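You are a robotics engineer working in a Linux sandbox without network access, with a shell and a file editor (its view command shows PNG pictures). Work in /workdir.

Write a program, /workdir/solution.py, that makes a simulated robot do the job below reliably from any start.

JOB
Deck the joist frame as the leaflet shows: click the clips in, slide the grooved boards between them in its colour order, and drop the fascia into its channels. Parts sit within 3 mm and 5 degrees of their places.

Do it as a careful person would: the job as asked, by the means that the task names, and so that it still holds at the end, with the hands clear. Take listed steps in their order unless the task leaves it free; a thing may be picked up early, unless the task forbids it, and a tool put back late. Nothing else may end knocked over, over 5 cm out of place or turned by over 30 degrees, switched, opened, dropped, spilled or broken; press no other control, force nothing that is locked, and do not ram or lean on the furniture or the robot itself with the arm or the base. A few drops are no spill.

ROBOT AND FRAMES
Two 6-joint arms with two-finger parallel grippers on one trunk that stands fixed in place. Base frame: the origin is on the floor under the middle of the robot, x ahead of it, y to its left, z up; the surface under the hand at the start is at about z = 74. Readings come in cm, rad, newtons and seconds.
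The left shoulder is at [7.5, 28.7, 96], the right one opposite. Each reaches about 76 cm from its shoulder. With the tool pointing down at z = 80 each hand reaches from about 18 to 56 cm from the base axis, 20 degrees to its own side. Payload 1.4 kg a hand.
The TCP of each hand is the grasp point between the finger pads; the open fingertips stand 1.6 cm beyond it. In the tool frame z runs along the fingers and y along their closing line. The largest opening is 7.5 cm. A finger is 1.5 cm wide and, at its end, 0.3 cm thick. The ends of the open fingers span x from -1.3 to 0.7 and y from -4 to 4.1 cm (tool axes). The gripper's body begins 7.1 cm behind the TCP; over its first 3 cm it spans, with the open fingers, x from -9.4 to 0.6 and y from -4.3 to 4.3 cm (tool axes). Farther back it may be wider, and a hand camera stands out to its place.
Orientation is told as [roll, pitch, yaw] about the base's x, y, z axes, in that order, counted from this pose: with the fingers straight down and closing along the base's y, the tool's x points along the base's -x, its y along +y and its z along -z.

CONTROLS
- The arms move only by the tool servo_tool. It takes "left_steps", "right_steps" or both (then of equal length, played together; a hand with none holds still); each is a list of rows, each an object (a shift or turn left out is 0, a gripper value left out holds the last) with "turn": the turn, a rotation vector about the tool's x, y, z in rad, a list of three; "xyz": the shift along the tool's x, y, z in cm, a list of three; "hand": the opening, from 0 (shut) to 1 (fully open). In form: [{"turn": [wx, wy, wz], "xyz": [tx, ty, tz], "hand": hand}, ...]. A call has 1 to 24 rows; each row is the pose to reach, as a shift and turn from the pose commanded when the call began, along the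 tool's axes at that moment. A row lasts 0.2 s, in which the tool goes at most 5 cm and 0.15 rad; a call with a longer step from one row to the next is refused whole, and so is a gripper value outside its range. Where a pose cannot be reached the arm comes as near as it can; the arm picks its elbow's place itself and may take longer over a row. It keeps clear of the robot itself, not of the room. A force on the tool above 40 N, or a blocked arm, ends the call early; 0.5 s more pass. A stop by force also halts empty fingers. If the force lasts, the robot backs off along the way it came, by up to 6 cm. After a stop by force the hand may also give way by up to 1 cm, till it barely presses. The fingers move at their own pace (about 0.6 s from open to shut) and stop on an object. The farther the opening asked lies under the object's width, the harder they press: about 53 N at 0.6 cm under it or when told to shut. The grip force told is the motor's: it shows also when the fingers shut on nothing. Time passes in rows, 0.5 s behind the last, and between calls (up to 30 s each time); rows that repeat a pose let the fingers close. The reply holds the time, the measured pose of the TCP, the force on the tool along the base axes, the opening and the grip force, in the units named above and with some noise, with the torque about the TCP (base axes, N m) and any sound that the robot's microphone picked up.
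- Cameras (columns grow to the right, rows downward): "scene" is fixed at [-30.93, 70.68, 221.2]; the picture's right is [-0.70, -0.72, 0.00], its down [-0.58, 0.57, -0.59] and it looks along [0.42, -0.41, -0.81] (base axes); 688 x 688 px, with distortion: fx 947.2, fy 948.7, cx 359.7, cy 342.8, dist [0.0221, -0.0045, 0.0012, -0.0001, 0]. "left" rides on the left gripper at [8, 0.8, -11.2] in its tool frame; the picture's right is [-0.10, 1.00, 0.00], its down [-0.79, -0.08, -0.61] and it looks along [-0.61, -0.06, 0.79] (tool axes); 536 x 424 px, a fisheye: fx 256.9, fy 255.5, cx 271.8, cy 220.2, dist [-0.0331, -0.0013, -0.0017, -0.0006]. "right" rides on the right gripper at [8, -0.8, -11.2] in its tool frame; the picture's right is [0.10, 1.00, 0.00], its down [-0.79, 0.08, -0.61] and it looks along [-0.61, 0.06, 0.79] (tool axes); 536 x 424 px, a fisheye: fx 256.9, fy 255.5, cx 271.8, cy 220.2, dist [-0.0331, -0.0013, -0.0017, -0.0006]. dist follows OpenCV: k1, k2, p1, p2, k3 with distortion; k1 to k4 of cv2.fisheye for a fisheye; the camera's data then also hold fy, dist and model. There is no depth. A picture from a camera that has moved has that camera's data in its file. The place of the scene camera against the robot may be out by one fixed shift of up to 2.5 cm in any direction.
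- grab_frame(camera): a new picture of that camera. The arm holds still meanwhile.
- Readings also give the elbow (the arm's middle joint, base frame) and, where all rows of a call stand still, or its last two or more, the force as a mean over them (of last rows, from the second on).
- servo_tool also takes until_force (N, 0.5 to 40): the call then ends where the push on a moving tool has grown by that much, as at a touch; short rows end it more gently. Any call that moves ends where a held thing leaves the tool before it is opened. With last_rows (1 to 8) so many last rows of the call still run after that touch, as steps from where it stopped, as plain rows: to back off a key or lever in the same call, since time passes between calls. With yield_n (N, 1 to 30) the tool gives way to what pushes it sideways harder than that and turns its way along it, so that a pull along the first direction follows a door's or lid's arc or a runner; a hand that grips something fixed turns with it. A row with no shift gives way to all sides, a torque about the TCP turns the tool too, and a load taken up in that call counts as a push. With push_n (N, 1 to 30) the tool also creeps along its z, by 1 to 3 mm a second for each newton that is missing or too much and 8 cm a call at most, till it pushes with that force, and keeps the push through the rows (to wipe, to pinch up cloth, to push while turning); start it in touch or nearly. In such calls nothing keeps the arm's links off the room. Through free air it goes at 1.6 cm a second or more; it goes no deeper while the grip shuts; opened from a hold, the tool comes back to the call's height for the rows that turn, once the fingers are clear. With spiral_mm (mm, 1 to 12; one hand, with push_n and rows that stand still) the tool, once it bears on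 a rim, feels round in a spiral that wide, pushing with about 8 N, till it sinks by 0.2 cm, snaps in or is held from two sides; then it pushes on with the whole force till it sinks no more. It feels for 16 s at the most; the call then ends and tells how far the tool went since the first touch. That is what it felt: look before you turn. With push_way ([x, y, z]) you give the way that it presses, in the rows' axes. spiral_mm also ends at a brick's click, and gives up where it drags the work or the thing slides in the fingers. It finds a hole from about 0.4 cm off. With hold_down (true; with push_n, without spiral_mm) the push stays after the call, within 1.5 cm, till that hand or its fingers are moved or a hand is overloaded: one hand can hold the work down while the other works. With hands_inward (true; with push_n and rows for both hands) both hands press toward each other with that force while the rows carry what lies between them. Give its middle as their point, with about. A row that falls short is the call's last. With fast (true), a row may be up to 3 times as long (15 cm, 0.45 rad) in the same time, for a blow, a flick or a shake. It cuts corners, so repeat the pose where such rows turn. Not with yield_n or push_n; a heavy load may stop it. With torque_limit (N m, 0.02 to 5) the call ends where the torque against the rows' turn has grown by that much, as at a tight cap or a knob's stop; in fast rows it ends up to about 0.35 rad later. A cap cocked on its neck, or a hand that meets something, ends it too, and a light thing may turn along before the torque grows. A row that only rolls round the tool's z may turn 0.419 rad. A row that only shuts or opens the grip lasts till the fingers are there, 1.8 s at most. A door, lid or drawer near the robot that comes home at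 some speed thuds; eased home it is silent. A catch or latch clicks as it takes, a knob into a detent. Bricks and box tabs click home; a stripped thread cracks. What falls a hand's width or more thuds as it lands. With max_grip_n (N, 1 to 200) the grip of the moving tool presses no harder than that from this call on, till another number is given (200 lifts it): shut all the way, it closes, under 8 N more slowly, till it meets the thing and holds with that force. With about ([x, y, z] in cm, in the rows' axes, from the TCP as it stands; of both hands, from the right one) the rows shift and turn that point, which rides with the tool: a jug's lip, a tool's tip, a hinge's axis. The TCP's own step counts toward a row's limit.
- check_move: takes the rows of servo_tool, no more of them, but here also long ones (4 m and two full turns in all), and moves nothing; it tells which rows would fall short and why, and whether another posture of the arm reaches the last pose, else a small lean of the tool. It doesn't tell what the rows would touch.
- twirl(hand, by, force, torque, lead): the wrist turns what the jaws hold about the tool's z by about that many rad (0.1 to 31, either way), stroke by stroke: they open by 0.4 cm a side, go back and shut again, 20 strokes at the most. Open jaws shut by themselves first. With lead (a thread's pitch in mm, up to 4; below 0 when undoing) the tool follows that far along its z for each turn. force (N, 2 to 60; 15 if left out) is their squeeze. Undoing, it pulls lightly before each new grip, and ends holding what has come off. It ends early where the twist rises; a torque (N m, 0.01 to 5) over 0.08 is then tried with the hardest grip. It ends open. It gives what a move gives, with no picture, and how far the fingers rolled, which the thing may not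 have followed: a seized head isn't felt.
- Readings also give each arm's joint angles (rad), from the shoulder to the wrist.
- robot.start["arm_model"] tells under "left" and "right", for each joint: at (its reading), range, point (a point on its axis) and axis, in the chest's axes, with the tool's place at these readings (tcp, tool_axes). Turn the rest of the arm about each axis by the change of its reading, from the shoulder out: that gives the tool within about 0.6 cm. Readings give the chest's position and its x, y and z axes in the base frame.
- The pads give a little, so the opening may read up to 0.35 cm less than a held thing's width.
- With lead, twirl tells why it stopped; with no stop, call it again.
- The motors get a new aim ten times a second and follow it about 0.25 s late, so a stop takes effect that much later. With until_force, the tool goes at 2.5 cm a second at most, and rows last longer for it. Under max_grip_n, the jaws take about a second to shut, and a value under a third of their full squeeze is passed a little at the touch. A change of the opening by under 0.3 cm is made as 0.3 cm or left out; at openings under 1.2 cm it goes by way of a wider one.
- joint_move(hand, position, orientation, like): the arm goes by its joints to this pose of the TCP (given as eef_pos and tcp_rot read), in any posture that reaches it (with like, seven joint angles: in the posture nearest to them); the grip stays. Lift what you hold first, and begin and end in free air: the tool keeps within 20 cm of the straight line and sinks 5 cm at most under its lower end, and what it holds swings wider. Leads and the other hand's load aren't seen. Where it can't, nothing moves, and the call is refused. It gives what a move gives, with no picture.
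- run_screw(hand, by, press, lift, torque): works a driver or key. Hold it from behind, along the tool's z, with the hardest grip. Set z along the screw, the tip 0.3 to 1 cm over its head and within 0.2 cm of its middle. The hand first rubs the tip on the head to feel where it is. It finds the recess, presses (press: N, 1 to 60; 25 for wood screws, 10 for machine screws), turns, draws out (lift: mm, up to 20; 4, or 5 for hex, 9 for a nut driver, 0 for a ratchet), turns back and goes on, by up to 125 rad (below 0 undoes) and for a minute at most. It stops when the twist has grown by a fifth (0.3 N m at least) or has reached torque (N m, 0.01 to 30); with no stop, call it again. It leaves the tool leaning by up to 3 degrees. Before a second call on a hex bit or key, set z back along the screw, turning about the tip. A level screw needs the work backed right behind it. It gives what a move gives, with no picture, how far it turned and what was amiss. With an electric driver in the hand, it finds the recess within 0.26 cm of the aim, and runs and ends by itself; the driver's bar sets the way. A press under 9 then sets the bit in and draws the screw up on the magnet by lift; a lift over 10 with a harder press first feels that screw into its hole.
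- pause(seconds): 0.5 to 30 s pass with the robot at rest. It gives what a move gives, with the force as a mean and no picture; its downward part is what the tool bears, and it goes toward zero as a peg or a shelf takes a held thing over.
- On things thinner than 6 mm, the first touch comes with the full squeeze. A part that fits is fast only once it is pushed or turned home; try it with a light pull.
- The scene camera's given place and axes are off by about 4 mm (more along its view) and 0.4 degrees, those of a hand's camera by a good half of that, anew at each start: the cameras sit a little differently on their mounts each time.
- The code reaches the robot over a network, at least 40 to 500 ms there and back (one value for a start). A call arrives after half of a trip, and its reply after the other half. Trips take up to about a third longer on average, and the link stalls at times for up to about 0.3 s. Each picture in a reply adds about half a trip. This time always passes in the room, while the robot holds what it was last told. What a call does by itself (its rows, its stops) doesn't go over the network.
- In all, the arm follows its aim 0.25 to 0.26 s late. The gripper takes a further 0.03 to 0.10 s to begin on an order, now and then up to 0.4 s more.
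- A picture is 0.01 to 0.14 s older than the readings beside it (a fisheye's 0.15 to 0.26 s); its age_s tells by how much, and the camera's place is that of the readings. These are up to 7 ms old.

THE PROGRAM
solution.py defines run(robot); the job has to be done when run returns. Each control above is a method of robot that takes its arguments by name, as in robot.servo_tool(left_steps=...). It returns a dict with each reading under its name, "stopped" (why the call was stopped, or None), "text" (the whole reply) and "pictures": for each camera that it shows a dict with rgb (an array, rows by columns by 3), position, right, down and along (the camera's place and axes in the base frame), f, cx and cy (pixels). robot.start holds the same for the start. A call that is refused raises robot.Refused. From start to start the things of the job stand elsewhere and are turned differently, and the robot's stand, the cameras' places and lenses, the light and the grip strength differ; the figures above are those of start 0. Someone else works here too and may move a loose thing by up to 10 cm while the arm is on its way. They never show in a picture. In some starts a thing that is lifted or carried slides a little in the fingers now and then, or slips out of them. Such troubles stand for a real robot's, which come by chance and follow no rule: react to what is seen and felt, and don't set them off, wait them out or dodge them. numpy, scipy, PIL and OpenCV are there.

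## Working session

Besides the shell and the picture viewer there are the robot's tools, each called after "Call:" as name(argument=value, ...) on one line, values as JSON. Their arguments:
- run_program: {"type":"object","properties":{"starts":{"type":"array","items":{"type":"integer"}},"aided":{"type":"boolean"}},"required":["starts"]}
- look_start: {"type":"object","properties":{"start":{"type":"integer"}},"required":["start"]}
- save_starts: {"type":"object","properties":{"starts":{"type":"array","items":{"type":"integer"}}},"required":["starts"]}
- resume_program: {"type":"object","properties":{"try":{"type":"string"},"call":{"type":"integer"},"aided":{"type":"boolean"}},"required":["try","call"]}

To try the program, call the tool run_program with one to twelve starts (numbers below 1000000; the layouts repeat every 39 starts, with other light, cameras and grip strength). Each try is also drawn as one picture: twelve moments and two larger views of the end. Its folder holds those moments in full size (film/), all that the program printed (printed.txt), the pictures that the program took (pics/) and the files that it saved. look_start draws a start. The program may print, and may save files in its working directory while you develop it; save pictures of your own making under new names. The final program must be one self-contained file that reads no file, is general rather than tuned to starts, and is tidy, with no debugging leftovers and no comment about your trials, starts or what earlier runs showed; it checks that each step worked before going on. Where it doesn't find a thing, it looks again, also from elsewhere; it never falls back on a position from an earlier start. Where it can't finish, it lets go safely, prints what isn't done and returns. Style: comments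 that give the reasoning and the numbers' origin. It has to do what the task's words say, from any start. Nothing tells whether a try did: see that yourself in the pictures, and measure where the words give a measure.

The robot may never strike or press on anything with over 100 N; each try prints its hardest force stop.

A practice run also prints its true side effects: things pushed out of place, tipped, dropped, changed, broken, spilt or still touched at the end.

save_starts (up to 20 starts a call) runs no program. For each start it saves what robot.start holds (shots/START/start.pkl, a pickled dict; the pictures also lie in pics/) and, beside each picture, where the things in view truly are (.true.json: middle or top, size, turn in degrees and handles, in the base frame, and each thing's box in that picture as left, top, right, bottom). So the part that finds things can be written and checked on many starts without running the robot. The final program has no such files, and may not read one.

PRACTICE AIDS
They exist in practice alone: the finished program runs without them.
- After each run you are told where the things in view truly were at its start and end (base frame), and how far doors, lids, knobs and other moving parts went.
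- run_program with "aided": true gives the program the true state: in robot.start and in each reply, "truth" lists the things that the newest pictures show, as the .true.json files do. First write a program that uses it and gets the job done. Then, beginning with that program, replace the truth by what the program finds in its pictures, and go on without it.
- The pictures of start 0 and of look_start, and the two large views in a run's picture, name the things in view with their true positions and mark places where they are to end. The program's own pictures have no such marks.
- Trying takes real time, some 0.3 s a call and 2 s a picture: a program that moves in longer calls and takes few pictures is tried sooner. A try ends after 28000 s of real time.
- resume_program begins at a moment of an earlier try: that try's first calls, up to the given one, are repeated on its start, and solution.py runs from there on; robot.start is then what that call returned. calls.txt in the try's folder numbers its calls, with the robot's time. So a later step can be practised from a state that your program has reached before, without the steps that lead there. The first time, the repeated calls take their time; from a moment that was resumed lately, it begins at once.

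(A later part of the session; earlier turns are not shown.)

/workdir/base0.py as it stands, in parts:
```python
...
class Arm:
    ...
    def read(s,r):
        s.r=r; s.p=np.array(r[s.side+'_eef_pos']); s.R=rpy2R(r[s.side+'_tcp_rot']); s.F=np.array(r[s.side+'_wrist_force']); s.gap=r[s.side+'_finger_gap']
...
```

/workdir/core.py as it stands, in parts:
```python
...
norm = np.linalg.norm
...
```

Call:
run_program(starts=[224,225,226,227,228,229,230,231,232,233,234,235], aided=true)

```text
start 224: the program ran to its end; ended at 961 s after 432 calls; force stops 0; side effects: none; picture: runs/052_start224/film.png
truly, at the start (base frame, cm): grey grooved board middle [47.7, 32.5, 75.2], turned -89.0 degrees; beige grooved board middle [48.0, 42.7, 75.2], turned -101.0 degrees; red grooved board middle [23.8, 26.0, 75.2], turned -15.0 degrees; white fascia board middle [24.8, -14.0, 77.7], turned -103.0 degrees; black deck clip middle [37.7, -12.4, 76.6], turned -67.0 degrees; black deck clip middle [39.1, -15.9, 76.6], turned -67.0 degrees; black deck clip middle [40.6, -19.4, 76.6], turned -67.0 degrees; black deck clip middle [42.1, -22.9, 76.6], turned -67.0 degrees; black deck clip middle [42.3, -10.5, 76.6], turned -67.0 degrees; black deck clip middle [43.7, -14.0, 76.6], turned -67.0 degrees; black deck clip middle [45.2, -17.5, 76.6], turned -67.0 degrees; black deck clip middle [46.7, -21.0, 76.6], turned -67.0 degrees; clip holder middle [42.2, -16.7, 75.0], turned -67.0 degrees; deck leaflet middle [67.1, 6.2, 87.3], turned -94.0 degrees
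truly, at the end (base frame, cm): grey grooved board middle [43.2, 16.4, 80.2], turned -90.0 degrees; beige grooved board middle [43.3, 10.1, 80.2], turned -90.0 degrees; red grooved board middle [43.3, 3.6, 80.2], turned 90.0 degrees; white fascia board middle [33.8, 10.0, 77.7], turned -90.0 degrees; black deck clip middle [48.2, 19.6, 79.6], turned -89.0 degrees; black deck clip middle [48.2, 6.8, 79.6], turned -90.0 degrees; black deck clip middle [48.2, 0.4, 79.6], turned -90.0 degrees; black deck clip middle [48.2, 13.2, 79.6], turned -91.0 degrees; black deck clip middle [38.2, 19.6, 79.6], turned -89.0 degrees; black deck clip middle [38.2, 13.2, 79.6], turned -90.0 degrees; black deck clip middle [38.2, 6.8, 79.6], turned -90.0 degrees; black deck clip middle [38.2, 0.4, 79.6], turned -90.0 degrees; clip holder middle [41.6, -17.0, 75.0], turned -67.0 degrees; folded blue t-shirt middle [34.8, -55.2, 77.1], turned -89.0 degrees; folded blue t-shirt middle [35.1, -54.8, 75.0], turned -91.0 degrees; orange border piece middle [37.2, 58.9, 75.1], turned -1.0 degrees
! rim
! rim
! rim
! back out grey board [-6.7   0.37 -1.  ]
! back out grey board [-6.28  0.69 -1.07]
! []
 131 pics 875s

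start 225: the program ran to its end; ended at 718 s after 401 calls; force stops 0; side effects: none; picture: runs/052_start225/film.png
truly, at the start (base frame, cm): grey grooved board middle [46.2, 31.5, 75.2], turned -97.0 degrees; beige grooved board middle [50.8, 41.1, 75.2], turned -93.0 degrees; red grooved board middle [32.9, 37.4, 75.2], turned 0.0 degrees; white fascia board middle [23.6, -16.8, 77.7], turned -82.0 degrees; black deck clip middle [35.2, -13.0, 76.6], turned -74.0 degrees; black deck clip middle [36.2, -16.7, 76.6], turned -74.0 degrees; black deck clip middle [37.3, -20.3, 76.6], turned -74.0 degrees; black deck clip middle [38.4, -23.9, 76.6], turned -74.0 degrees; black deck clip middle [40.0, -11.6, 76.6], turned -74.0 degrees; black deck clip middle [41.0, -15.2, 76.6], turned -74.0 degrees; black deck clip middle [42.1, -18.9, 76.6], turned -74.0 degrees; black deck clip middle [43.2, -22.5, 76.6], turned -74.0 degrees; clip holder middle [39.2, -17.8, 75.0], turned -74.0 degrees; deck leaflet middle [68.7, 11.2, 87.3], turned -92.0 degrees; folded blue t-shirt middle [34.8, -55.2, 77.1], turned -89.0 degrees
truly, at the end (base frame, cm): grey grooved board middle [43.2, 16.4, 80.2], turned -90.0 degrees; beige grooved board middle [43.3, 10.0, 80.2], turned -90.0 degrees; red grooved board middle [43.3, 3.6, 80.2], turned -90.0 degrees; white fascia board middle [33.8, 10.0, 77.7], turned -90.0 degrees; black deck clip middle [48.2, 19.6, 79.6], turned -90.0 degrees; black deck clip middle [48.2, 6.8, 79.6], turned -91.0 degrees; black deck clip middle [48.2, 0.4, 79.6], turned -90.0 degrees; black deck clip middle [38.2, 19.6, 79.6], turned -90.0 degrees; black deck clip middle [48.2, 13.2, 79.6], turned -90.0 degrees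; black deck clip middle [38.2, 13.2, 79.6], turned -90.0 degrees; black deck clip middle [38.2, 6.8, 79.6], turned -90.0 degrees; black deck clip middle [38.2, 0.4, 79.6], turned -90.0 degrees; clip holder middle [38.8, -17.7, 75.0], turned -74.0 degrees; folded blue t-shirt middle [34.8, -55.2, 77.1], turned -89.0 degrees; folded blue t-shirt middle [35.1, -54.8, 75.0], turned -91.0 degrees; orange border piece middle [37.2, 58.9, 75.1], turned -1.0 degrees
! rim
! 461.9 450.0 what the left hand held has slipped out
! ledge caught [ 3.03 -0.22 -0.12]
! ledge caught [ 3.28 -0.29  0.05]
! guide in 5.116392759573754 0.2502895634015516
! []
 120 pics 738s

start 226: the program ran to its end; ended at 122 s after 64 calls; force stops 0; side effects: none; picture: runs/052_start226/film.png
truly, at the start (base frame, cm): grey grooved board middle [48.4, 31.8, 75.2], turned -101.0 degrees; beige grooved board middle [49.3, 42.2, 75.2], turned -96.0 degrees; red grooved board middle [28.5, 37.9, 75.2], turned 17.0 degrees; white fascia board middle [26.3, -8.3, 77.7], turned -60.0 degrees; black deck clip middle [48.1, -12.5, 76.6], turned -105.0 degrees; black deck clip middle [47.1, -16.2, 76.6], turned -105.0 degrees; black deck clip middle [46.2, -19.9, 76.6], turned -105.0 degrees; black deck clip middle [45.2, -23.6, 76.6], turned -105.0 degrees; black deck clip middle [52.9, -13.8, 76.6], turned -105.0 degrees; black deck clip middle [52.0, -17.5, 76.6], turned -105.0 degrees; black deck clip middle [51.0, -21.2, 76.6], turned -105.0 degrees; black deck clip middle [50.0, -24.8, 76.6], turned -105.0 degrees; folded blue t-shirt middle [34.7, -55.2, 77.1], turned -89.0 degrees; folded blue t-shirt middle [35.0, -54.8, 75.0], turned -91.0 degrees; deck leaflet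 middle [68.6, 13.7, 87.3], turned -91.0 degrees; clip holder middle [49.1, -18.7, 75.0], turned -105.0 degrees
truly, at the end (base frame, cm): grey grooved board middle [48.4, 31.8, 75.2], turned -101.0 degrees; beige grooved board middle [49.3, 42.2, 75.2], turned -96.0 degrees; red grooved board middle [28.5, 37.9, 75.2], turned 17.0 degrees; white fascia board middle [26.3, -8.3, 77.7], turned -60.0 degrees; black deck clip middle [48.2, 19.6, 79.6], turned -90.0 degrees; black deck clip middle [43.8, 1.7, 81.6], turned -91.0 degrees; black deck clip middle [43.7, -2.1, 81.6], turned -91.0 degrees; black deck clip middle [43.6, -5.9, 81.6], turned -91.0 degrees; black deck clip middle [52.6, -13.7, 75.8], turned -104.0 degrees; black deck clip middle [48.8, 1.6, 81.6], turned -91.0 degrees; black deck clip middle [48.7, -2.2, 81.6], turned -91.0 degrees; black deck clip middle [48.6, -6.0, 81.6], turned -90.0 degrees; clip holder middle [46.2, -0.3, 80.0], turned -91.0 degrees; folded blue t-shirt middle [34.7, -55.2, 77.1], turned -89.0 degrees; folded blue t-shirt middle [35.0, -54.8, 75.0], turned -91.0 degrees; orange border piece middle [37.2, 58.9, 75.1], turned -1.0 degrees
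! 61.7 13.8 the clip holder is not where it was
! 96.0 75.9 the frame does not show
! 97.9 75.9 the frame does not show
! 99.8 75.9 the frame does not show
! 101.8 75.9 the frame does not show
! 103.7 75.9 the frame does not show
! ['clip 2']
 20 pics 125s

start 227: the program ran to its end; ended at 793 s after 381 calls; force stops 0; side effects: none; picture: runs/052_start227/film.png
truly, at the start (base frame, cm): grey grooved board middle [61.5, 20.7, 75.2], turned -95.0 degrees; beige grooved board middle [67.4, 30.9, 75.2], turned -103.0 degrees; red grooved board middle [37.6, 27.1, 75.2], turned -62.0 degrees; white fascia board middle [30.6, -24.2, 77.7], turned -86.0 degrees; black deck clip middle [41.9, -24.6, 76.6], turned -74.0 degrees; black deck clip middle [43.0, -28.2, 76.6], turned -74.0 degrees; black deck clip middle [44.0, -31.9, 76.6], turned -74.0 degrees; black deck clip middle [45.1, -35.5, 76.6], turned -74.0 degrees; black deck clip middle [46.7, -23.2, 76.6], turned -74.0 degrees; black deck clip middle [47.8, -26.8, 76.6], turned -74.0 degrees; black deck clip middle [48.8, -30.5, 76.6], turned -74.0 degrees; black deck clip middle [49.9, -34.1, 76.6], turned -74.0 degrees; folded blue t-shirt middle [44.7, -65.2, 77.1], turned -89.0 degrees; folded blue t-shirt middle [45.0, -64.8, 75.0], turned -91.0 degrees; clip holder middle [45.9, -29.3, 75.0], turned -74.0 degrees
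truly, at the end (base frame, cm): grey grooved board middle [53.3, 6.4, 80.2], turned -90.0 degrees; beige grooved board middle [53.3, 0.0, 80.2], turned -90.0 degrees; red grooved board middle [53.3, -6.4, 80.2], turned -90.0 degrees; white fascia board middle [43.8, 0.0, 77.7], turned 90.0 degrees; black deck clip middle [58.2, 9.6, 79.6], turned -90.0 degrees; black deck clip middle [58.2, -3.2, 79.6], turned -90.0 degrees; black deck clip middle [58.2, -9.6, 79.6], turned -91.0 degrees; black deck clip middle [58.2, 3.2, 79.6], turned -91.0 degrees; black deck clip middle [48.2, 3.2, 79.6], turned -90.0 degrees; black deck clip middle [48.2, -3.2, 79.6], turned -90.0 degrees; black deck clip middle [48.2, 9.6, 79.6], turned -90.0 degrees; black deck clip middle [48.2, -9.6, 79.6], turned -90.0 degrees; clip holder middle [45.2, -29.4, 75.0], turned -73.0 degrees; orange border piece middle [47.2, 48.9, 75.1], turned -1.0 degrees; brown border piece middle [47.2, 55.5, 75.1], turned 1.0 degrees
! guide in 4.919944172505916 0.2332149029331081
! push again 0.35006238006293344
! []
 110 pics 790s

start 228: the program ran to its end; ended at 1060 s after 477 calls; force stops 0; side effects: none; picture: runs/052_start228/film.png
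truly, at the start (base frame, cm): grey grooved board middle [59.1, 25.7, 75.2], turned -81.0 degrees; beige grooved board middle [59.4, 37.6, 75.2], turned 103.0 degrees; red grooved board middle [37.5, 22.5, 75.2], turned 99.0 degrees; white fascia board middle [33.8, -17.6, 77.7], turned -75.0 degrees; black deck clip middle [48.8, -16.2, 76.6], turned -109.0 degrees; black deck clip middle [47.5, -19.8, 76.6], turned -109.0 degrees; black deck clip middle [46.3, -23.4, 76.6], turned -109.0 degrees; black deck clip middle [45.0, -27.0, 76.6], turned -109.0 degrees; black deck clip middle [53.5, -17.9, 76.6], turned -109.0 degrees; black deck clip middle [52.2, -21.5, 76.6], turned -109.0 degrees; black deck clip middle [51.0, -25.1, 76.6], turned -109.0 degrees; black deck clip middle [49.7, -28.6, 76.6], turned -109.0 degrees; folded blue t-shirt middle [44.7, -60.2, 77.1], turned -89.0 degrees; folded blue t-shirt middle [45.0, -59.8, 75.0], turned -91.0 degrees
truly, at the end (base frame, cm): grey grooved board middle [53.2, 11.4, 80.2], turned -90.0 degrees; beige grooved board middle [53.3, 5.0, 80.2], turned 90.0 degrees; red grooved board middle [53.3, -1.4, 80.2], turned 90.0 degrees; white fascia board middle [43.8, 5.0, 77.7], turned -90.0 degrees; black deck clip middle [58.2, 14.6, 79.6], turned -90.0 degrees; black deck clip middle [58.2, 1.8, 79.6], turned -91.0 degrees; black deck clip middle [58.2, -4.6, 79.6], turned -90.0 degrees; black deck clip middle [48.2, 14.6, 79.6], turned -90.0 degrees; black deck clip middle [58.2, 8.2, 79.6], turned -91.0 degrees; black deck clip middle [48.2, 8.2, 79.6], turned -90.0 degrees; black deck clip middle [48.2, 1.8, 79.6], turned -90.0 degrees; black deck clip middle [48.2, -4.6, 79.6], turned -90.0 degrees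; clip holder middle [48.1, -22.6, 75.0], turned -109.0 degrees; orange border piece middle [47.2, 53.9, 75.1], turned -1.0 degrees; folded blue t-shirt middle [44.7, -60.2, 77.1], turned -89.0 degrees; folded blue t-shirt middle [45.0, -59.8, 75.0], turned -91.0 degrees
! rim
! rim
! rim
! rim
! back out grey board [ 1.05  0.23 -0.39]
! 752.0 745.3 the beige board is not where it was
! push again 0.23048060469962905
! back out red board [-6.04 -0.1  -0.25]
! []
 141 pics 985s

start 229: the program ran to its end; ended at 798 s after 398 calls; force stops 0; side effects: none; picture: runs/052_start229/film.png
truly, at the start (base frame, cm): grey grooved board middle [51.4, 32.9, 75.2], turned -87.0 degrees; beige grooved board middle [62.9, 42.4, 75.2], turned -78.0 degrees; red grooved board middle [29.2, 39.0, 75.2], turned 24.0 degrees; white fascia board middle [26.5, -7.3, 77.7], turned -91.0 degrees; black deck clip middle [41.1, -15.3, 76.6], turned -104.0 degrees; black deck clip middle [40.2, -18.9, 76.6], turned -104.0 degrees; black deck clip middle [39.3, -22.6, 76.6], turned -104.0 degrees; black deck clip middle [38.3, -26.3, 76.6], turned -104.0 degrees; black deck clip middle [46.0, -16.5, 76.6], turned -104.0 degrees; black deck clip middle [45.0, -20.2, 76.6], turned -104.0 degrees; black deck clip middle [44.1, -23.8, 76.6], turned -104.0 degrees; black deck clip middle [43.2, -27.5, 76.6], turned -104.0 degrees; folded blue t-shirt middle [39.8, -55.2, 77.1], turned -89.0 degrees; folded blue t-shirt middle [40.1, -54.8, 75.0], turned -91.0 degrees; clip holder middle [42.2, -21.4, 75.0], turned -104.0 degrees
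truly, at the end (base frame, cm): grey grooved board middle [48.3, 16.4, 80.2], turned -90.0 degrees; beige grooved board middle [48.3, 10.0, 80.2], turned -90.0 degrees; red grooved board middle [48.3, 3.6, 80.2], turned 90.0 degrees; white fascia board middle [38.8, 10.0, 77.7], turned -90.0 degrees; black deck clip middle [53.2, 19.6, 79.6], turned -90.0 degrees; black deck clip middle [53.2, 0.4, 79.6], turned -90.0 degrees; black deck clip middle [43.2, 19.6, 79.6], turned -90.0 degrees; black deck clip middle [53.2, 6.8, 79.6], turned -92.0 degrees; black deck clip middle [53.2, 13.2, 79.6], turned -90.0 degrees; black deck clip middle [43.2, 13.2, 79.6], turned -91.0 degrees; black deck clip middle [43.2, 6.8, 79.6], turned -90.0 degrees; black deck clip middle [43.2, 0.4, 79.6], turned -90.0 degrees; clip holder middle [41.6, -21.4, 75.0], turned -104.0 degrees; folded blue t-shirt middle [39.8, -55.2, 77.1], turned -89.0 degrees; folded blue t-shirt middle [40.1, -54.8, 75.0], turned -91.0 degrees; orange border piece middle [42.2, 58.9, 75.1], turned -1.0 degrees
! rim
! []
 116 pics 766s

start 230: the program ran to its end; ended at 764 s after 399 calls; force stops 0; side effects: none; picture: runs/052_start230/film.png
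truly, at the start (base frame, cm): grey grooved board middle [50.6, 21.6, 75.2], turned -95.0 degrees; beige grooved board middle [54.9, 31.9, 75.2], turned -105.0 degrees; red grooved board middle [22.8, 16.4, 75.2], turned 9.0 degrees; white fascia board middle [27.3, -25.6, 77.7], turned -90.0 degrees; black deck clip middle [35.4, -27.0, 76.6], turned -74.0 degrees; black deck clip middle [36.5, -30.7, 76.6], turned -74.0 degrees; black deck clip middle [37.5, -34.3, 76.6], turned -74.0 degrees; black deck clip middle [38.6, -38.0, 76.6], turned -74.0 degrees; black deck clip middle [40.2, -25.6, 76.6], turned -74.0 degrees; black deck clip middle [41.3, -29.3, 76.6], turned -74.0 degrees; black deck clip middle [42.3, -32.9, 76.6], turned -74.0 degrees; black deck clip middle [43.4, -36.6, 76.6], turned -74.0 degrees; clip holder middle [39.4, -31.8, 75.0], turned -74.0 degrees; folded blue t-shirt middle [34.7, -65.2, 77.1], turned -89.0 degrees; folded blue t-shirt middle [35.0, -64.8, 75.0], turned -91.0 degrees; deck leaflet middle [68.1, -8.9, 87.3], turned -100.0 degrees
truly, at the end (base frame, cm): grey grooved board middle [43.3, 6.4, 80.2], turned -90.0 degrees; beige grooved board middle [43.3, 0.1, 80.2], turned -90.0 degrees; red grooved board middle [43.2, -6.4, 80.2], turned 90.0 degrees; white fascia board middle [33.7, 0.0, 77.7], turned -90.0 degrees; black deck clip middle [38.2, 3.2, 79.6], turned -89.0 degrees; black deck clip middle [48.2, 3.2, 79.6], turned -90.0 degrees; black deck clip middle [48.2, -3.2, 79.6], turned -90.0 degrees; black deck clip middle [48.2, 9.6, 79.6], turned -91.0 degrees; black deck clip middle [48.2, -9.6, 79.6], turned -90.0 degrees; black deck clip middle [38.2, 9.6, 79.6], turned -90.0 degrees; black deck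 clip middle [38.2, -3.2, 79.6], turned -90.0 degrees; black deck clip middle [38.2, -9.6, 79.6], turned -89.0 degrees; clip holder middle [39.1, -31.9, 75.0], turned -74.0 degrees; orange border piece middle [37.2, 48.9, 75.1], turned -1.0 degrees; brown border piece middle [37.2, 55.5, 75.1], turned 1.0 degrees; orange border piece middle [53.2, 48.9, 75.1], turned -1.0 degrees
! rim
! 546.4 562.8 the fingers do not get astride the red board
! ledge caught [ 3.22  0.01 -0.12]
! ledge caught [ 3.22  0.02 -0.  ]
! ledge missed [3.24 0.02 0.16]
! []
 116 pics 746s

start 231: the program ran to its end; ended at 877 s after 386 calls; force stops 0; side effects: none; picture: runs/052_start231/film.png
truly, at the start (base frame, cm): grey grooved board middle [45.7, 17.4, 75.2], turned -88.0 degrees; beige grooved board middle [51.2, 27.6, 75.2], turned -109.0 degrees; red grooved board middle [30.0, 21.3, 75.2], turned -10.0 degrees; white fascia board middle [24.9, -25.5, 77.7], turned -61.0 degrees; black deck clip middle [41.2, -28.7, 76.6], turned -105.0 degrees; black deck clip middle [40.2, -32.4, 76.6], turned -105.0 degrees; black deck clip middle [39.2, -36.1, 76.6], turned -105.0 degrees; black deck clip middle [38.3, -39.8, 76.6], turned -105.0 degrees; black deck clip middle [46.1, -30.0, 76.6], turned -105.0 degrees; black deck clip middle [45.1, -33.7, 76.6], turned -105.0 degrees; black deck clip middle [44.1, -37.4, 76.6], turned -105.0 degrees; black deck clip middle [43.1, -41.1, 76.6], turned -105.0 degrees; folded blue t-shirt middle [34.7, -70.2, 77.1], turned -89.0 degrees; folded blue t-shirt middle [35.0, -69.8, 75.0], turned -91.0 degrees; clip holder middle [42.2, -34.9, 75.0], turned -105.0 degrees; deck leaflet middle [66.1, -10.1, 87.3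], turned -88.0 degrees
truly, at the end (base frame, cm): grey grooved board middle [43.2, 1.4, 80.2], turned -90.0 degrees; beige grooved board middle [43.2, -5.0, 80.2], turned -90.0 degrees; red grooved board middle [43.2, -11.4, 80.2], turned -90.0 degrees; white fascia board middle [33.8, -5.0, 77.7], turned -90.0 degrees; black deck clip middle [48.2, 4.6, 79.6], turned -90.0 degrees; black deck clip middle [48.2, -1.8, 79.6], turned -90.0 degrees; black deck clip middle [48.2, -8.2, 79.6], turned -90.0 degrees; black deck clip middle [48.2, -14.6, 79.6], turned -89.0 degrees; black deck clip middle [38.2, 4.6, 79.6], turned -90.0 degrees; black deck clip middle [38.2, -1.8, 79.6], turned -90.0 degrees; black deck clip middle [38.2, -8.2, 79.6], turned -90.0 degrees; black deck clip middle [38.2, -14.6, 79.6], turned -90.0 degrees; clip holder middle [41.5, -34.7, 75.0], turned -105.0 degrees; orange border piece middle [37.2, 43.9, 75.1], turned -1.0 degrees; brown border piece middle [37.2, 50.5, 75.1], turned 1.0 degrees; orange border piece middle [53.2, 43.9, 75.1], turned -1.0 degrees
! rim
! []
 112 pics 854s

start 232: the program ran to its end; ended at 713 s after 372 calls; force stops 0; side effects: none; picture: runs/052_start232/film.png
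truly, at the start (base frame, cm): grey grooved board middle [50.7, 38.3, 75.2], turned -87.0 degrees; beige grooved board middle [50.2, 49.0, 75.2], turned -90.0 degrees; red grooved board middle [32.1, 39.3, 75.2], turned -136.0 degrees; white fascia board middle [28.9, -15.0, 77.7], turned -98.0 degrees; black deck clip middle [45.7, -4.8, 76.6], turned -88.0 degrees; black deck clip middle [45.8, -8.6, 76.6], turned -88.0 degrees; black deck clip middle [46.0, -12.4, 76.6], turned -88.0 degrees; black deck clip middle [46.1, -16.2, 76.6], turned -88.0 degrees; black deck clip middle [50.7, -4.6, 76.6], turned -88.0 degrees; black deck clip middle [50.8, -8.4, 76.6], turned -88.0 degrees; black deck clip middle [51.0, -12.2, 76.6], turned -88.0 degrees; black deck clip middle [51.1, -16.0, 76.6], turned -88.0 degrees; clip holder middle [48.4, -10.4, 75.0], turned -88.0 degrees; deck leaflet middle [69.6, 6.1, 87.3], turned -101.0 degrees; folded blue t-shirt middle [34.7, -50.2, 77.1], turned -89.0 degrees; folded blue t-shirt middle [35.0, -49.8, 75.0], turned -91.0 degrees
truly, at the end (base frame, cm): grey grooved board middle [43.2, 21.4, 80.2], turned -90.0 degrees; beige grooved board middle [43.2, 15.0, 80.2], turned -90.0 degrees; red grooved board middle [43.2, 8.6, 80.2], turned -90.0 degrees; white fascia board middle [33.7, 14.9, 77.7], turned -90.0 degrees; black deck clip middle [48.2, 11.8, 79.6], turned -90.0 degrees; black deck clip middle [48.2, 5.4, 79.6], turned -90.0 degrees; black deck clip middle [38.2, 24.6, 79.6], turned -90.0 degrees; black deck clip middle [48.2, 18.2, 79.6], turned -90.0 degrees; black deck clip middle [38.2, 18.2, 79.6], turned -89.0 degrees; black deck clip middle [38.2, 11.8, 79.6], turned -90.0 degrees; black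 deck clip middle [38.2, 5.4, 79.6], turned -90.0 degrees; folded blue t-shirt middle [34.7, -50.2, 77.1], turned -89.0 degrees; folded blue t-shirt middle [35.0, -49.8, 75.0], turned -91.0 degrees; clip holder middle [47.9, -10.3, 75.0], turned -89.0 degrees
! ledge caught [3.08 0.   0.09]
! 454.2 450.6 the beige board is not where it was
! push again 4.011209513254833
! []
 110 pics 692s

start 233: the program ran to its end; ended at 839 s after 416 calls; force stops 0; side effects: none; picture: runs/052_start233/film.png
truly, at the start (base frame, cm): grey grooved board middle [57.3, 21.1, 75.2], turned -84.0 degrees; beige grooved board middle [54.2, 30.2, 75.2], turned -93.0 degrees; red grooved board middle [34.9, 15.9, 75.2], turned 5.0 degrees; white fascia board middle [33.5, -17.7, 77.7], turned -65.0 degrees; black deck clip middle [48.9, -22.4, 76.6], turned -95.0 degrees; black deck clip middle [48.6, -26.1, 76.6], turned -95.0 degrees; black deck clip middle [48.2, -29.9, 76.6], turned -95.0 degrees; black deck clip middle [47.9, -33.7, 76.6], turned -95.0 degrees; black deck clip middle [53.9, -22.8, 76.6], turned -95.0 degrees; black deck clip middle [53.5, -26.6, 76.6], turned -95.0 degrees; black deck clip middle [53.2, -30.4, 76.6], turned -95.0 degrees; black deck clip middle [52.9, -34.1, 76.6], turned -95.0 degrees; folded blue t-shirt middle [44.7, -65.2, 77.1], turned -89.0 degrees; folded blue t-shirt middle [45.0, -64.8, 75.0], turned -91.0 degrees; clip holder middle [50.9, -28.2, 75.0], turned -95.0 degrees
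truly, at the end (base frame, cm): grey grooved board middle [53.3, 6.3, 80.2], turned -90.0 degrees; beige grooved board middle [53.3, -0.1, 80.2], turned -90.0 degrees; red grooved board middle [53.2, -6.4, 80.2], turned -90.0 degrees; white fascia board middle [43.7, 0.0, 77.7], turned 90.0 degrees; black deck clip middle [58.2, 9.6, 79.6], turned -90.0 degrees; black deck clip middle [58.2, -9.6, 79.6], turned -90.0 degrees; black deck clip middle [48.2, 3.2, 79.6], turned -90.0 degrees; black deck clip middle [48.2, 9.6, 79.6], turned -89.0 degrees; black deck clip middle [48.2, -3.2, 79.6], turned -90.0 degrees; black deck clip middle [48.2, -9.6, 79.6], turned -90.0 degrees; black deck clip middle [58.2, 3.2, 79.6], turned -90.0 degrees; clip holder middle [49.9, -28.3, 75.0], turned -95.0 degrees; orange border piece middle [47.2, 48.9, 75.1], turned -1.0 degrees; brown border piece middle [47.2, 55.5, 75.1], turned 1.0 degrees
! rim
! rim
! rim
! rim
! []
 125 pics 809s

start 234: the program ran to its end; ended at 757 s after 394 calls; force stops 0; side effects: none; picture: runs/052_start234/film.png
truly, at the start (base frame, cm): grey grooved board middle [67.3, 26.1, 75.2], turned -98.0 degrees; beige grooved board middle [59.8, 37.1, 75.2], turned -91.0 degrees; red grooved board middle [35.6, 23.8, 75.2], turned 30.0 degrees; white fascia board middle [32.8, -18.5, 77.7], turned -101.0 degrees; black deck clip middle [41.6, -18.4, 76.6], turned -83.0 degrees; black deck clip middle [42.0, -22.1, 76.6], turned -83.0 degrees; black deck clip middle [42.4, -25.9, 76.6], turned -83.0 degrees; black deck clip middle [42.8, -29.7, 76.6], turned -83.0 degrees; black deck clip middle [46.5, -17.8, 76.6], turned -83.0 degrees; black deck clip middle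 [46.9, -21.6, 76.6], turned -83.0 degrees; black deck clip middle [47.4, -25.4, 76.6], turned -83.0 degrees; black deck clip middle [47.8, -29.1, 76.6], turned -83.0 degrees; folded blue t-shirt middle [44.8, -60.2, 77.1], turned -89.0 degrees; folded blue t-shirt middle [45.1, -59.8, 75.0], turned -91.0 degrees; clip holder middle [44.7, -23.7, 75.0], turned -83.0 degrees
truly, at the end (base frame, cm): grey grooved board middle [53.2, 11.4, 80.2], turned -90.0 degrees; beige grooved board middle [53.3, 5.0, 80.2], turned -90.0 degrees; red grooved board middle [53.3, -1.4, 80.2], turned 90.0 degrees; white fascia board middle [43.8, 5.0, 77.7], turned -90.0 degrees; black deck clip middle [48.2, -4.6, 79.6], turned -90.0 degrees; black deck clip middle [58.2, 14.6, 79.6], turned -90.0 degrees; black deck clip middle [58.2, 8.2, 79.6], turned -89.0 degrees; black deck clip middle [58.2, 1.8, 79.6], turned -90.0 degrees; black deck clip middle [58.2, -4.6, 79.6], turned -90.0 degrees; black deck clip middle [48.2, 14.6, 79.6], turned -90.0 degrees; black deck clip middle [48.2, 8.2, 79.6], turned -90.0 degrees; black deck clip middle [48.2, 1.8, 79.6], turned -90.0 degrees; clip holder middle [43.8, -23.8, 75.0], turned -84.0 degrees; orange border piece middle [47.2, 53.9, 75.1], turned -1.0 degrees; folded blue t-shirt middle [44.8, -60.2, 77.1], turned -89.0 degrees; folded blue t-shirt middle [45.1, -59.8, 75.0], turned -91.0 degrees
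! rim
! push again 0.174853379982153
! []
 113 pics 761s

start 235: the program ran to its end; ended at 925 s after 495 calls; force stops 0; side effects: none; picture: runs/052_start235/film.png
truly, at the start (base frame, cm): grey grooved board middle [54.5, 26.0, 75.2], turned -96.0 degrees; beige grooved board middle [67.2, 35.1, 75.2], turned -98.0 degrees; red grooved board middle [34.0, 25.9, 75.2], turned -14.0 degrees; white fascia board middle [33.8, -10.9, 77.7], turned -68.0 degrees; black deck clip middle [50.3, -13.5, 76.6], turned -98.0 degrees; black deck clip middle [49.8, -17.2, 76.6], turned -98.0 degrees; black deck clip middle [49.2, -21.0, 76.6], turned -98.0 degrees; black deck clip middle [48.7, -24.8, 76.6], turned -98.0 degrees; black deck clip middle [55.3, -14.2, 76.6], turned -98.0 degrees; black deck clip middle [54.7, -17.9, 76.6], turned -98.0 degrees; black deck clip middle [54.2, -21.7, 76.6], turned -98.0 degrees; black deck clip middle [53.7, -25.5, 76.6], turned -98.0 degrees; folded blue t-shirt middle [44.8, -60.2, 77.1], turned -89.0 degrees; folded blue t-shirt middle [45.1, -59.8, 75.0], turned -91.0 degrees; clip holder middle [52.0, -19.5, 75.0], turned -98.0 degrees
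truly, at the end (base frame, cm): grey grooved board middle [53.3, 11.5, 80.2], turned -90.0 degrees; beige grooved board middle [53.3, 5.0, 80.2], turned -90.0 degrees; red grooved board middle [53.3, -1.4, 80.2], turned -90.0 degrees; white fascia board middle [43.8, 5.1, 77.7], turned -90.0 degrees; black deck clip middle [58.2, 14.6, 79.6], turned -90.0 degrees; black deck clip middle [58.2, -4.6, 79.6], turned -90.0 degrees; black deck clip middle [58.2, 1.8, 79.6], turned -90.0 degrees; black deck clip middle [48.2, 14.6, 79.6], turned -90.0 degrees; black deck clip middle [58.2, 8.2, 79.6], turned -92.0 degrees; black deck clip middle [48.2, 8.2, 79.6], turned -90.0 degrees; black deck clip middle [48.2, 1.8, 79.6], turned -90.0 degrees; black deck clip middle [48.2, -4.6, 79.6], turned -90.0 degrees; clip holder middle [51.3, -19.6, 75.0], turned -98.0 degrees; orange border piece middle [47.2, 53.9, 75.1], turned -1.0 degrees; folded blue t-shirt middle [44.8, -60.2, 77.1], turned -89.0 degrees
! rim
! 513.3 497.7 what the left hand held has slipped out
! 530.2 525.5 the grey board is not where it was
! back out beige board [-6.14 -0.14 -0.42]
! push again 0.2378075537598825
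! back out red board [-6.09 -0.15  1.22]
! tamp fascia [ 0.87 -0.08]
! []
 144 pics 862s
```

```bash
cd /workdir && awk '/^HOP/{n++} n>=2' runs/052_start226/trace.txt | cut -c1-230 | head -90
```

```text
HOP ('seat', (2.5, 5.7)) left 45 (5.0, 3.2)
   l t=61.7 n=17 at [ 50.18 -14.69  82.63] lag [-0.93  0.18 -1.43] F [-1.   1.  -0.1] gap 1.68/0  
   pic 11 left
   clip holder 0.87/103 moved [ 1.36  0.17 -0.81] [-4.93 -5.63  0.22]
Setback: the clip holder is not where it was.
! 61.7 13.8 the clip holder is not where it was
   l t=66.2 n=14 at [38.52 16.75 94.24] lag [ 0.19 -0.44 -0.31] F [ 2.5 -2.2 -0.1] gap 1.68/0  
   l t=69.5 n=13 at [ 27.99  44.68 101.83] lag [-0.01 -0.32 -0.17] F [0.4 1.1 0.6] gap 1.68/0  
   r t=71.9 n=9 at [ 30.88 -26.98 102.14] lag [-0.12  0.02  0.14] F [-0.9 -0.6  0.2] gap 7.5/0  
   pic 12 right
   frame 0.99/308 offset [-0.03 -0.09 -0.18] twist [ 0.92 -0.36  1.65]
   clip holder 0.96/125 like [0.99 1.  ]
   clip holder 0.64/121 like [0.98 1.  ]
   clip holder 0.50/128 like [0.99 0.  ]
   clip holder 0.55/116 like [0.98 0.  ]
   clip holder 0.39/126 like [0.96 0.  ]
spotted clip holder [ 49.04 -18.67  76.  ] [  0.     0.   -14.02]
HOP ('seat', (2.5, 5.7)) left 45 (5.0, 3.2)
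   r t=75.9 n=9 at [ 27.98 -45.09 102.33] lag [-0.02 -0.09  0.33] F [ 0.   0.8 -0.2] gap 7.5/0  
   l t=79.2 n=13 at [42.04  9.81 92.34] lag [-0.29  0.01 -0.04] F [-3.3  3.1 -0.1] gap 1.68/0  
   l t=82.4 n=13 at [ 51.84 -13.68  84.05] lag [ 0.02 -0.19 -0.01] F [ 0.7 -0.1  0.9] gap 1.68/0  
   pic 13 left
   clip holder 1.00/85 moved [-0.64 -1.57  0.71] [-3.21  0.81  0.11]
   at [ 48.3  -19.53  76.  ] [  0.     0.   -13.89] twist [4.78 2.8  0.25]
   l t=84.3 n=5 at [ 51.16 -14.22  81.07] lag [ 0.11 -0.06  0.2 ] F [ 0.8 -0.7  1.1] gap 1.68/0  
   l t=85.4 n=2 at [ 51.08 -14.32  80.94] lag [ 0.11 -0.03  0.28] F [0.  0.3 0. ] gap 1.68/0  
   pic 14 left
   clip holder 0.96/98 moved [-0.08 -0.07  0.01] [ 0.06  0.44 -0.03]
   at [ 48.27 -19.61  76.  ] [  0.     0.   -13.92] twist [4.62 2.39 0.26]
   l t=86.8 n=3 at [ 51.12 -14.51  79.07] lag [ 0.2  -0.12  0.3 ] F [-0.2  1.8  0.8] gap 1.68/0  
   l t=87.8 n=2 at [ 51.2  -14.56  79.07] lag [ 0.36 -0.25  0.31] F [ 0.7 -0.7  0.1] gap 1.68/0  
   l t=88.9 n=2 at [ 51.13 -14.48  79.07] lag [ 0.46 -0.31  0.33] F [0.3 0.2 0.7] gap 1.68/0  
  grasp off [-0.22 -0.03  1.53] [ 179.95   45.71 -179.88]
   l t=90.3 n=3 at [ 51.04 -14.46  79.19] lag [ 0.37 -0.29  0.45] F [-1.7  1.3  0.4] gap 0.55/58  
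  held [1.54 0.   2.98] [180.  -45.4 180. ] tip [-0.32  0.    1.64] [180.   45.4 180. ]
   l t=92.2 n=6 at [ 50.33 -13.76  79.79] lag [-0.34  0.41 -1.95] F [ 0.6 -0.3 -2.4] gap 0.55/58  
   l t=96.0 n=16 at [47.23 12.77 86.75] lag [-0.05 -0.18  0.06] F [-0.3 -0.2  1. ] gap 0.55/58  
   pic 15 left
   clip 0.98/45 moved [ 0.08 -0.01  0.1 ] [-0.21 -1.4   0.12]
   frame 0.59/191 BAD offset [ 0.32  0.6  -1.41] twist [4.62 2.39 0.26]
Setback: the frame does not show.
! 96.0 75.9 the frame does not show
   l t=97.9 n=3 at [47.07 12.82 86.35] lag [-0.21 -0.13 -0.27] F [-1.3 -0.1  0.1] gap 0.55/58  
   pic 16 left
   clip 0.96/47 moved [ 0.03 -0.   -0.  ] [ 0.11 -0.69 -0.08]
   frame 0.63/203 BAD offset [ 0.32  0.6  -1.41] twist [4.62 2.39 0.26]
Setback: the frame does not show.
! 97.9 75.9 the frame does not show
   l t=99.8 n=3 at [47.12 12.83 86.41] lag [-0.17 -0.13 -0.22] F [-0.6  0.6  0.5] gap 0.55/58  
   pic 17 left
   clip 0.96/47 moved [ 0.02  0.   -0.  ] [-0.01  0.01 -0.01]
   frame 0.63/205 BAD offset [ 0.32  0.6  -1.41] twist [4.62 2.39 0.26]
Setback: the frame does not show.
! 99.8 75.9 the frame does not show
   l t=101.8 n=3 at [47.12 12.83 86.41] lag [-0.15 -0.13 -0.22] F [-0.3  0.1 -0.9] gap 0.55/58  
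   pic 18 left
   clip 0.96/47 moved [ 0.01  0.   -0.01] [ 0.03  0.07 -0.04]
   frame 0.64/205 BAD offset [ 0.32  0.6  -1.41] twist [4.62 2.39 0.26]
Setback: the frame does not show.
! 101.8 75.9 the frame does not show
   l t=103.7 n=3 at [47.13 12.83 86.42] lag [-0.12 -0.13 -0.22] F [ 0.  -0.1 -0.6] gap 0.55/58  
   pic 19 left
   clip 0.96/47 moved [ 0.01  0.   -0.01] [0.   0.05 0.02]
   frame 0.64/203 BAD offset [ 0.32  0.6  -1.41] twist [4.62 2.39 0.26]
Setback: the frame does not show.
! 103.7 75.9 the frame does not show
   l t=108.1 n=15 at [ 51.08 -14.38  82.85] lag [ 0.04  0.08 -0.34] F [-0.3 -0.4  1.5] gap 0.55/58  
   l t=109.5 n=4 at [ 51.08 -14.63  80.66] lag [ 0.08 -0.09  0.13] F [ 0.3  0.7 -0.2] gap 0.55/58  
   l t=110.5 n=2 at [ 50.88 -14.4   79.8 ] lag [-0.08 -0.03 -0.26] F [0.2 0.2 0.3] gap 0.55/58  
   l t=111.6 n=2 at [ 50.97 -14.48  80.18] lag [-0.15 -0.05 -0.27] F [-1.   2.   0.1] gap 0.55/58  
   l t=113.0 n=3 at [ 51.04 -14.54  80.36] lag [-0.08 -0.11 -0.09] F [-1.9  1.3  0.3] gap 1.76/0  
   l t=114.6 n=5 at [ 50.32 -14.34  83.35] lag [-0.11 -0.08 -0.8 ] F [ 2.4 -1.4 -0.1] gap 1.76/0  
   l t=119.2 n=20 at [ 30.97  26.72 101.48] lag [-0.03 -0.28 -0.52] F [ 0.7  0.1 -1.4] gap 1.76/0  
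   r t=121.7 n=9 at [ 30.99 -27.06 102.12] lag [-0.01 -0.06  0.12] F [-0.1 -0.3  0.5] gap 7.5/0  
Not done: clip 2, clip 3, clip 4, clip 5, clip 6, clip 7, clip 8, the grey board, the beige board, the red board, the fascia.
! ['clip 2']
```

View /workdir/runs/052_start226/film.png

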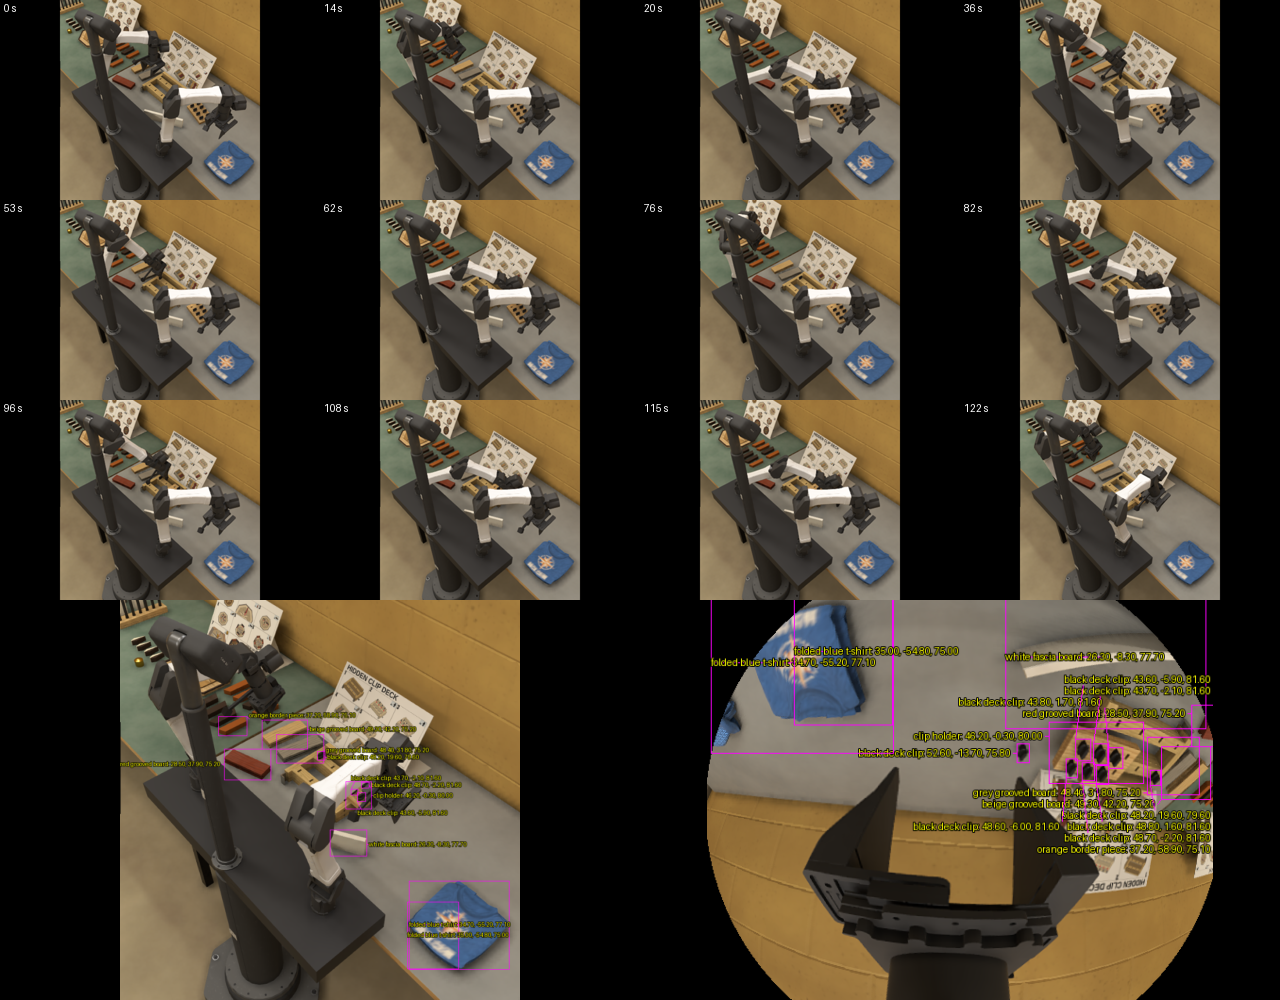

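```bash
cd /workdir && cat > s6.py <<'E'
import glob,re,numpy as np
def nums(l): return [float(x) for x in re.findall(r'-?\d+\.\d*(?:e-?\d+)?',l)]
rows=[];names=[]
for f in sorted(glob.glob('runs/03[6-9]*/trace.txt')+glob.glob('runs/040*/trace.txt')+glob.glob('runs/05*/trace.txt')):
    L=open(f).read().split('\n'); hop=None
    for i,l in enumerate(L):
        if l.startswith('HOP'): hop=l
        if l.startswith('  held') and 'seat' in hop and ' t=' in L[i+1]:
            a,b=nums(L[i-1]),nums(L[i+1]); lean=int(hop.split(')) ')[1].split()[1])
            sh=np.array([7.5,28.7 if 'left' in hop else -28.7,96])
            rows.append([*(np.array(b[1:4])-a[1:4]),b[6],b[9],b[9]-a[9],lean,np.linalg.norm(np.array(a[1:4])-sh)]); names.append(f[5:-10]+' '+hop[4:])
R=np.array(rows); np.set_printoptions(precision=2,suppress=True,linewidth=200)
print(len(R)); print(np.quantile(R,[0,.01,.05,.5,.95,1],axis=0))
for k in np.argsort(R[:,2])[:14]: print(R[k],names[k])
E
python s6.py
```

```text
658
[[-1.14 -0.4   0.6  -1.95 -3.7  -8.5  15.   29.78]
 [-0.65 -0.24  1.63 -1.68 -3.09 -5.14 20.   31.12]
 [-0.49 -0.19  1.87 -1.43 -2.4  -4.3  25.   33.56]
 [-0.28 -0.03  2.24 -0.78 -1.   -2.2  30.   43.73]
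 [-0.09  0.19  2.57 -0.3   0.   -0.7  40.   53.91]
 [ 0.13  0.7   2.81  0.14  1.    0.3  50.   63.75]]
[-0.71  0.7   0.6  -1.95 -2.4  -2.8  45.   63.57] 052_start226 ('seat', (2.5, 5.7)) left 45 (5.0, 3.2)
[-0.64  0.51  1.39 -0.81 -0.9  -3.1  35.   60.25] 037_start70 ('seat', (-2.5, 5.7)) left 35 (5.0, 9.6)
[-0.26  0.5   1.49 -1.28 -1.3  -2.8  30.   56.62] 036_start44 ('seat', (-2.5, 1.9)) left 30 (5.0, 3.2)
[-0.31  0.38  1.56 -0.72 -0.1  -2.   35.   59.84] 036_start52 ('seat', (-2.5, 5.7)) left 35 (5.0, 9.6)
[-0.36  0.23  1.6  -0.96 -1.4  -2.7  30.   56.82] 052_start232 ('seat', (2.5, 5.7)) left 30 (5.0, 3.2)
[-0.27  0.36  1.61 -1.19 -0.1  -1.5  35.   60.1 ] 036_start44 ('seat', (2.5, 5.7)) left 35 (-5.0, 9.6)
[-0.32  0.25  1.63 -0.84 -0.4  -0.3  35.   60.03] 052_start226 ('seat', (-2.5, 5.7)) left 35 (5.0, 9.6)
[-0.07  0.05  1.63 -1.18 -1.   -1.8  45.   63.75] 039_start70 ('seat', (2.5, 5.7)) left 45 (5.0, 3.2)
[-0.17  0.3   1.66 -1.09 -0.2  -1.1  30.   56.64] 039_start83 ('seat', (-2.5, 1.9)) left 30 (5.0, 3.2)
[-0.43  0.46  1.68 -0.71 -0.8  -2.7  25.   54.02] 036_start59 ('seat', (-2.5, 5.7)) left 25 (5.0, 9.6)
[-0.12  0.23  1.71 -1.39 -0.2  -0.1  30.   55.52] 051_start221 ('seat', (2.5, 1.9)) left 30 (5.0, -9.6)
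[-0.1   0.22  1.71 -1.27 -0.7  -2.3  35.   60.09] 050_start200 ('seat', (2.5, 5.7)) left 35 (-5.0, 9.6)
[-0.22  0.25  1.73 -1.22 -0.8  -2.1  30.   55.68] 052_start232 ('seat', (-2.5, 1.9)) left 30 (5.0, -3.2)
[-0.31  0.19  1.73 -0.56 -0.3  -1.9  35.   60.13] 040_start70 ('seat', (-2.5, 5.7)) left 35 (5.0, 9.6)
```

```bash
cd /workdir && python q9.py 052_start226 11 14 15 19 2>&1 | tail -2; cat q9.py
```

```text
from dv import *
import sys
L=getlog(sys.argv[1]); ims=[]
for i in map(int,sys.argv[2:]):
    l=L[i]; v=mkview(l); ims.append(overlay(v,[],(20,0,516,424),1.5,mask=False,label=i))
sheet(ims,min(3,len(ims)) if len(ims)!=4 else 2,'v/a.png')
```

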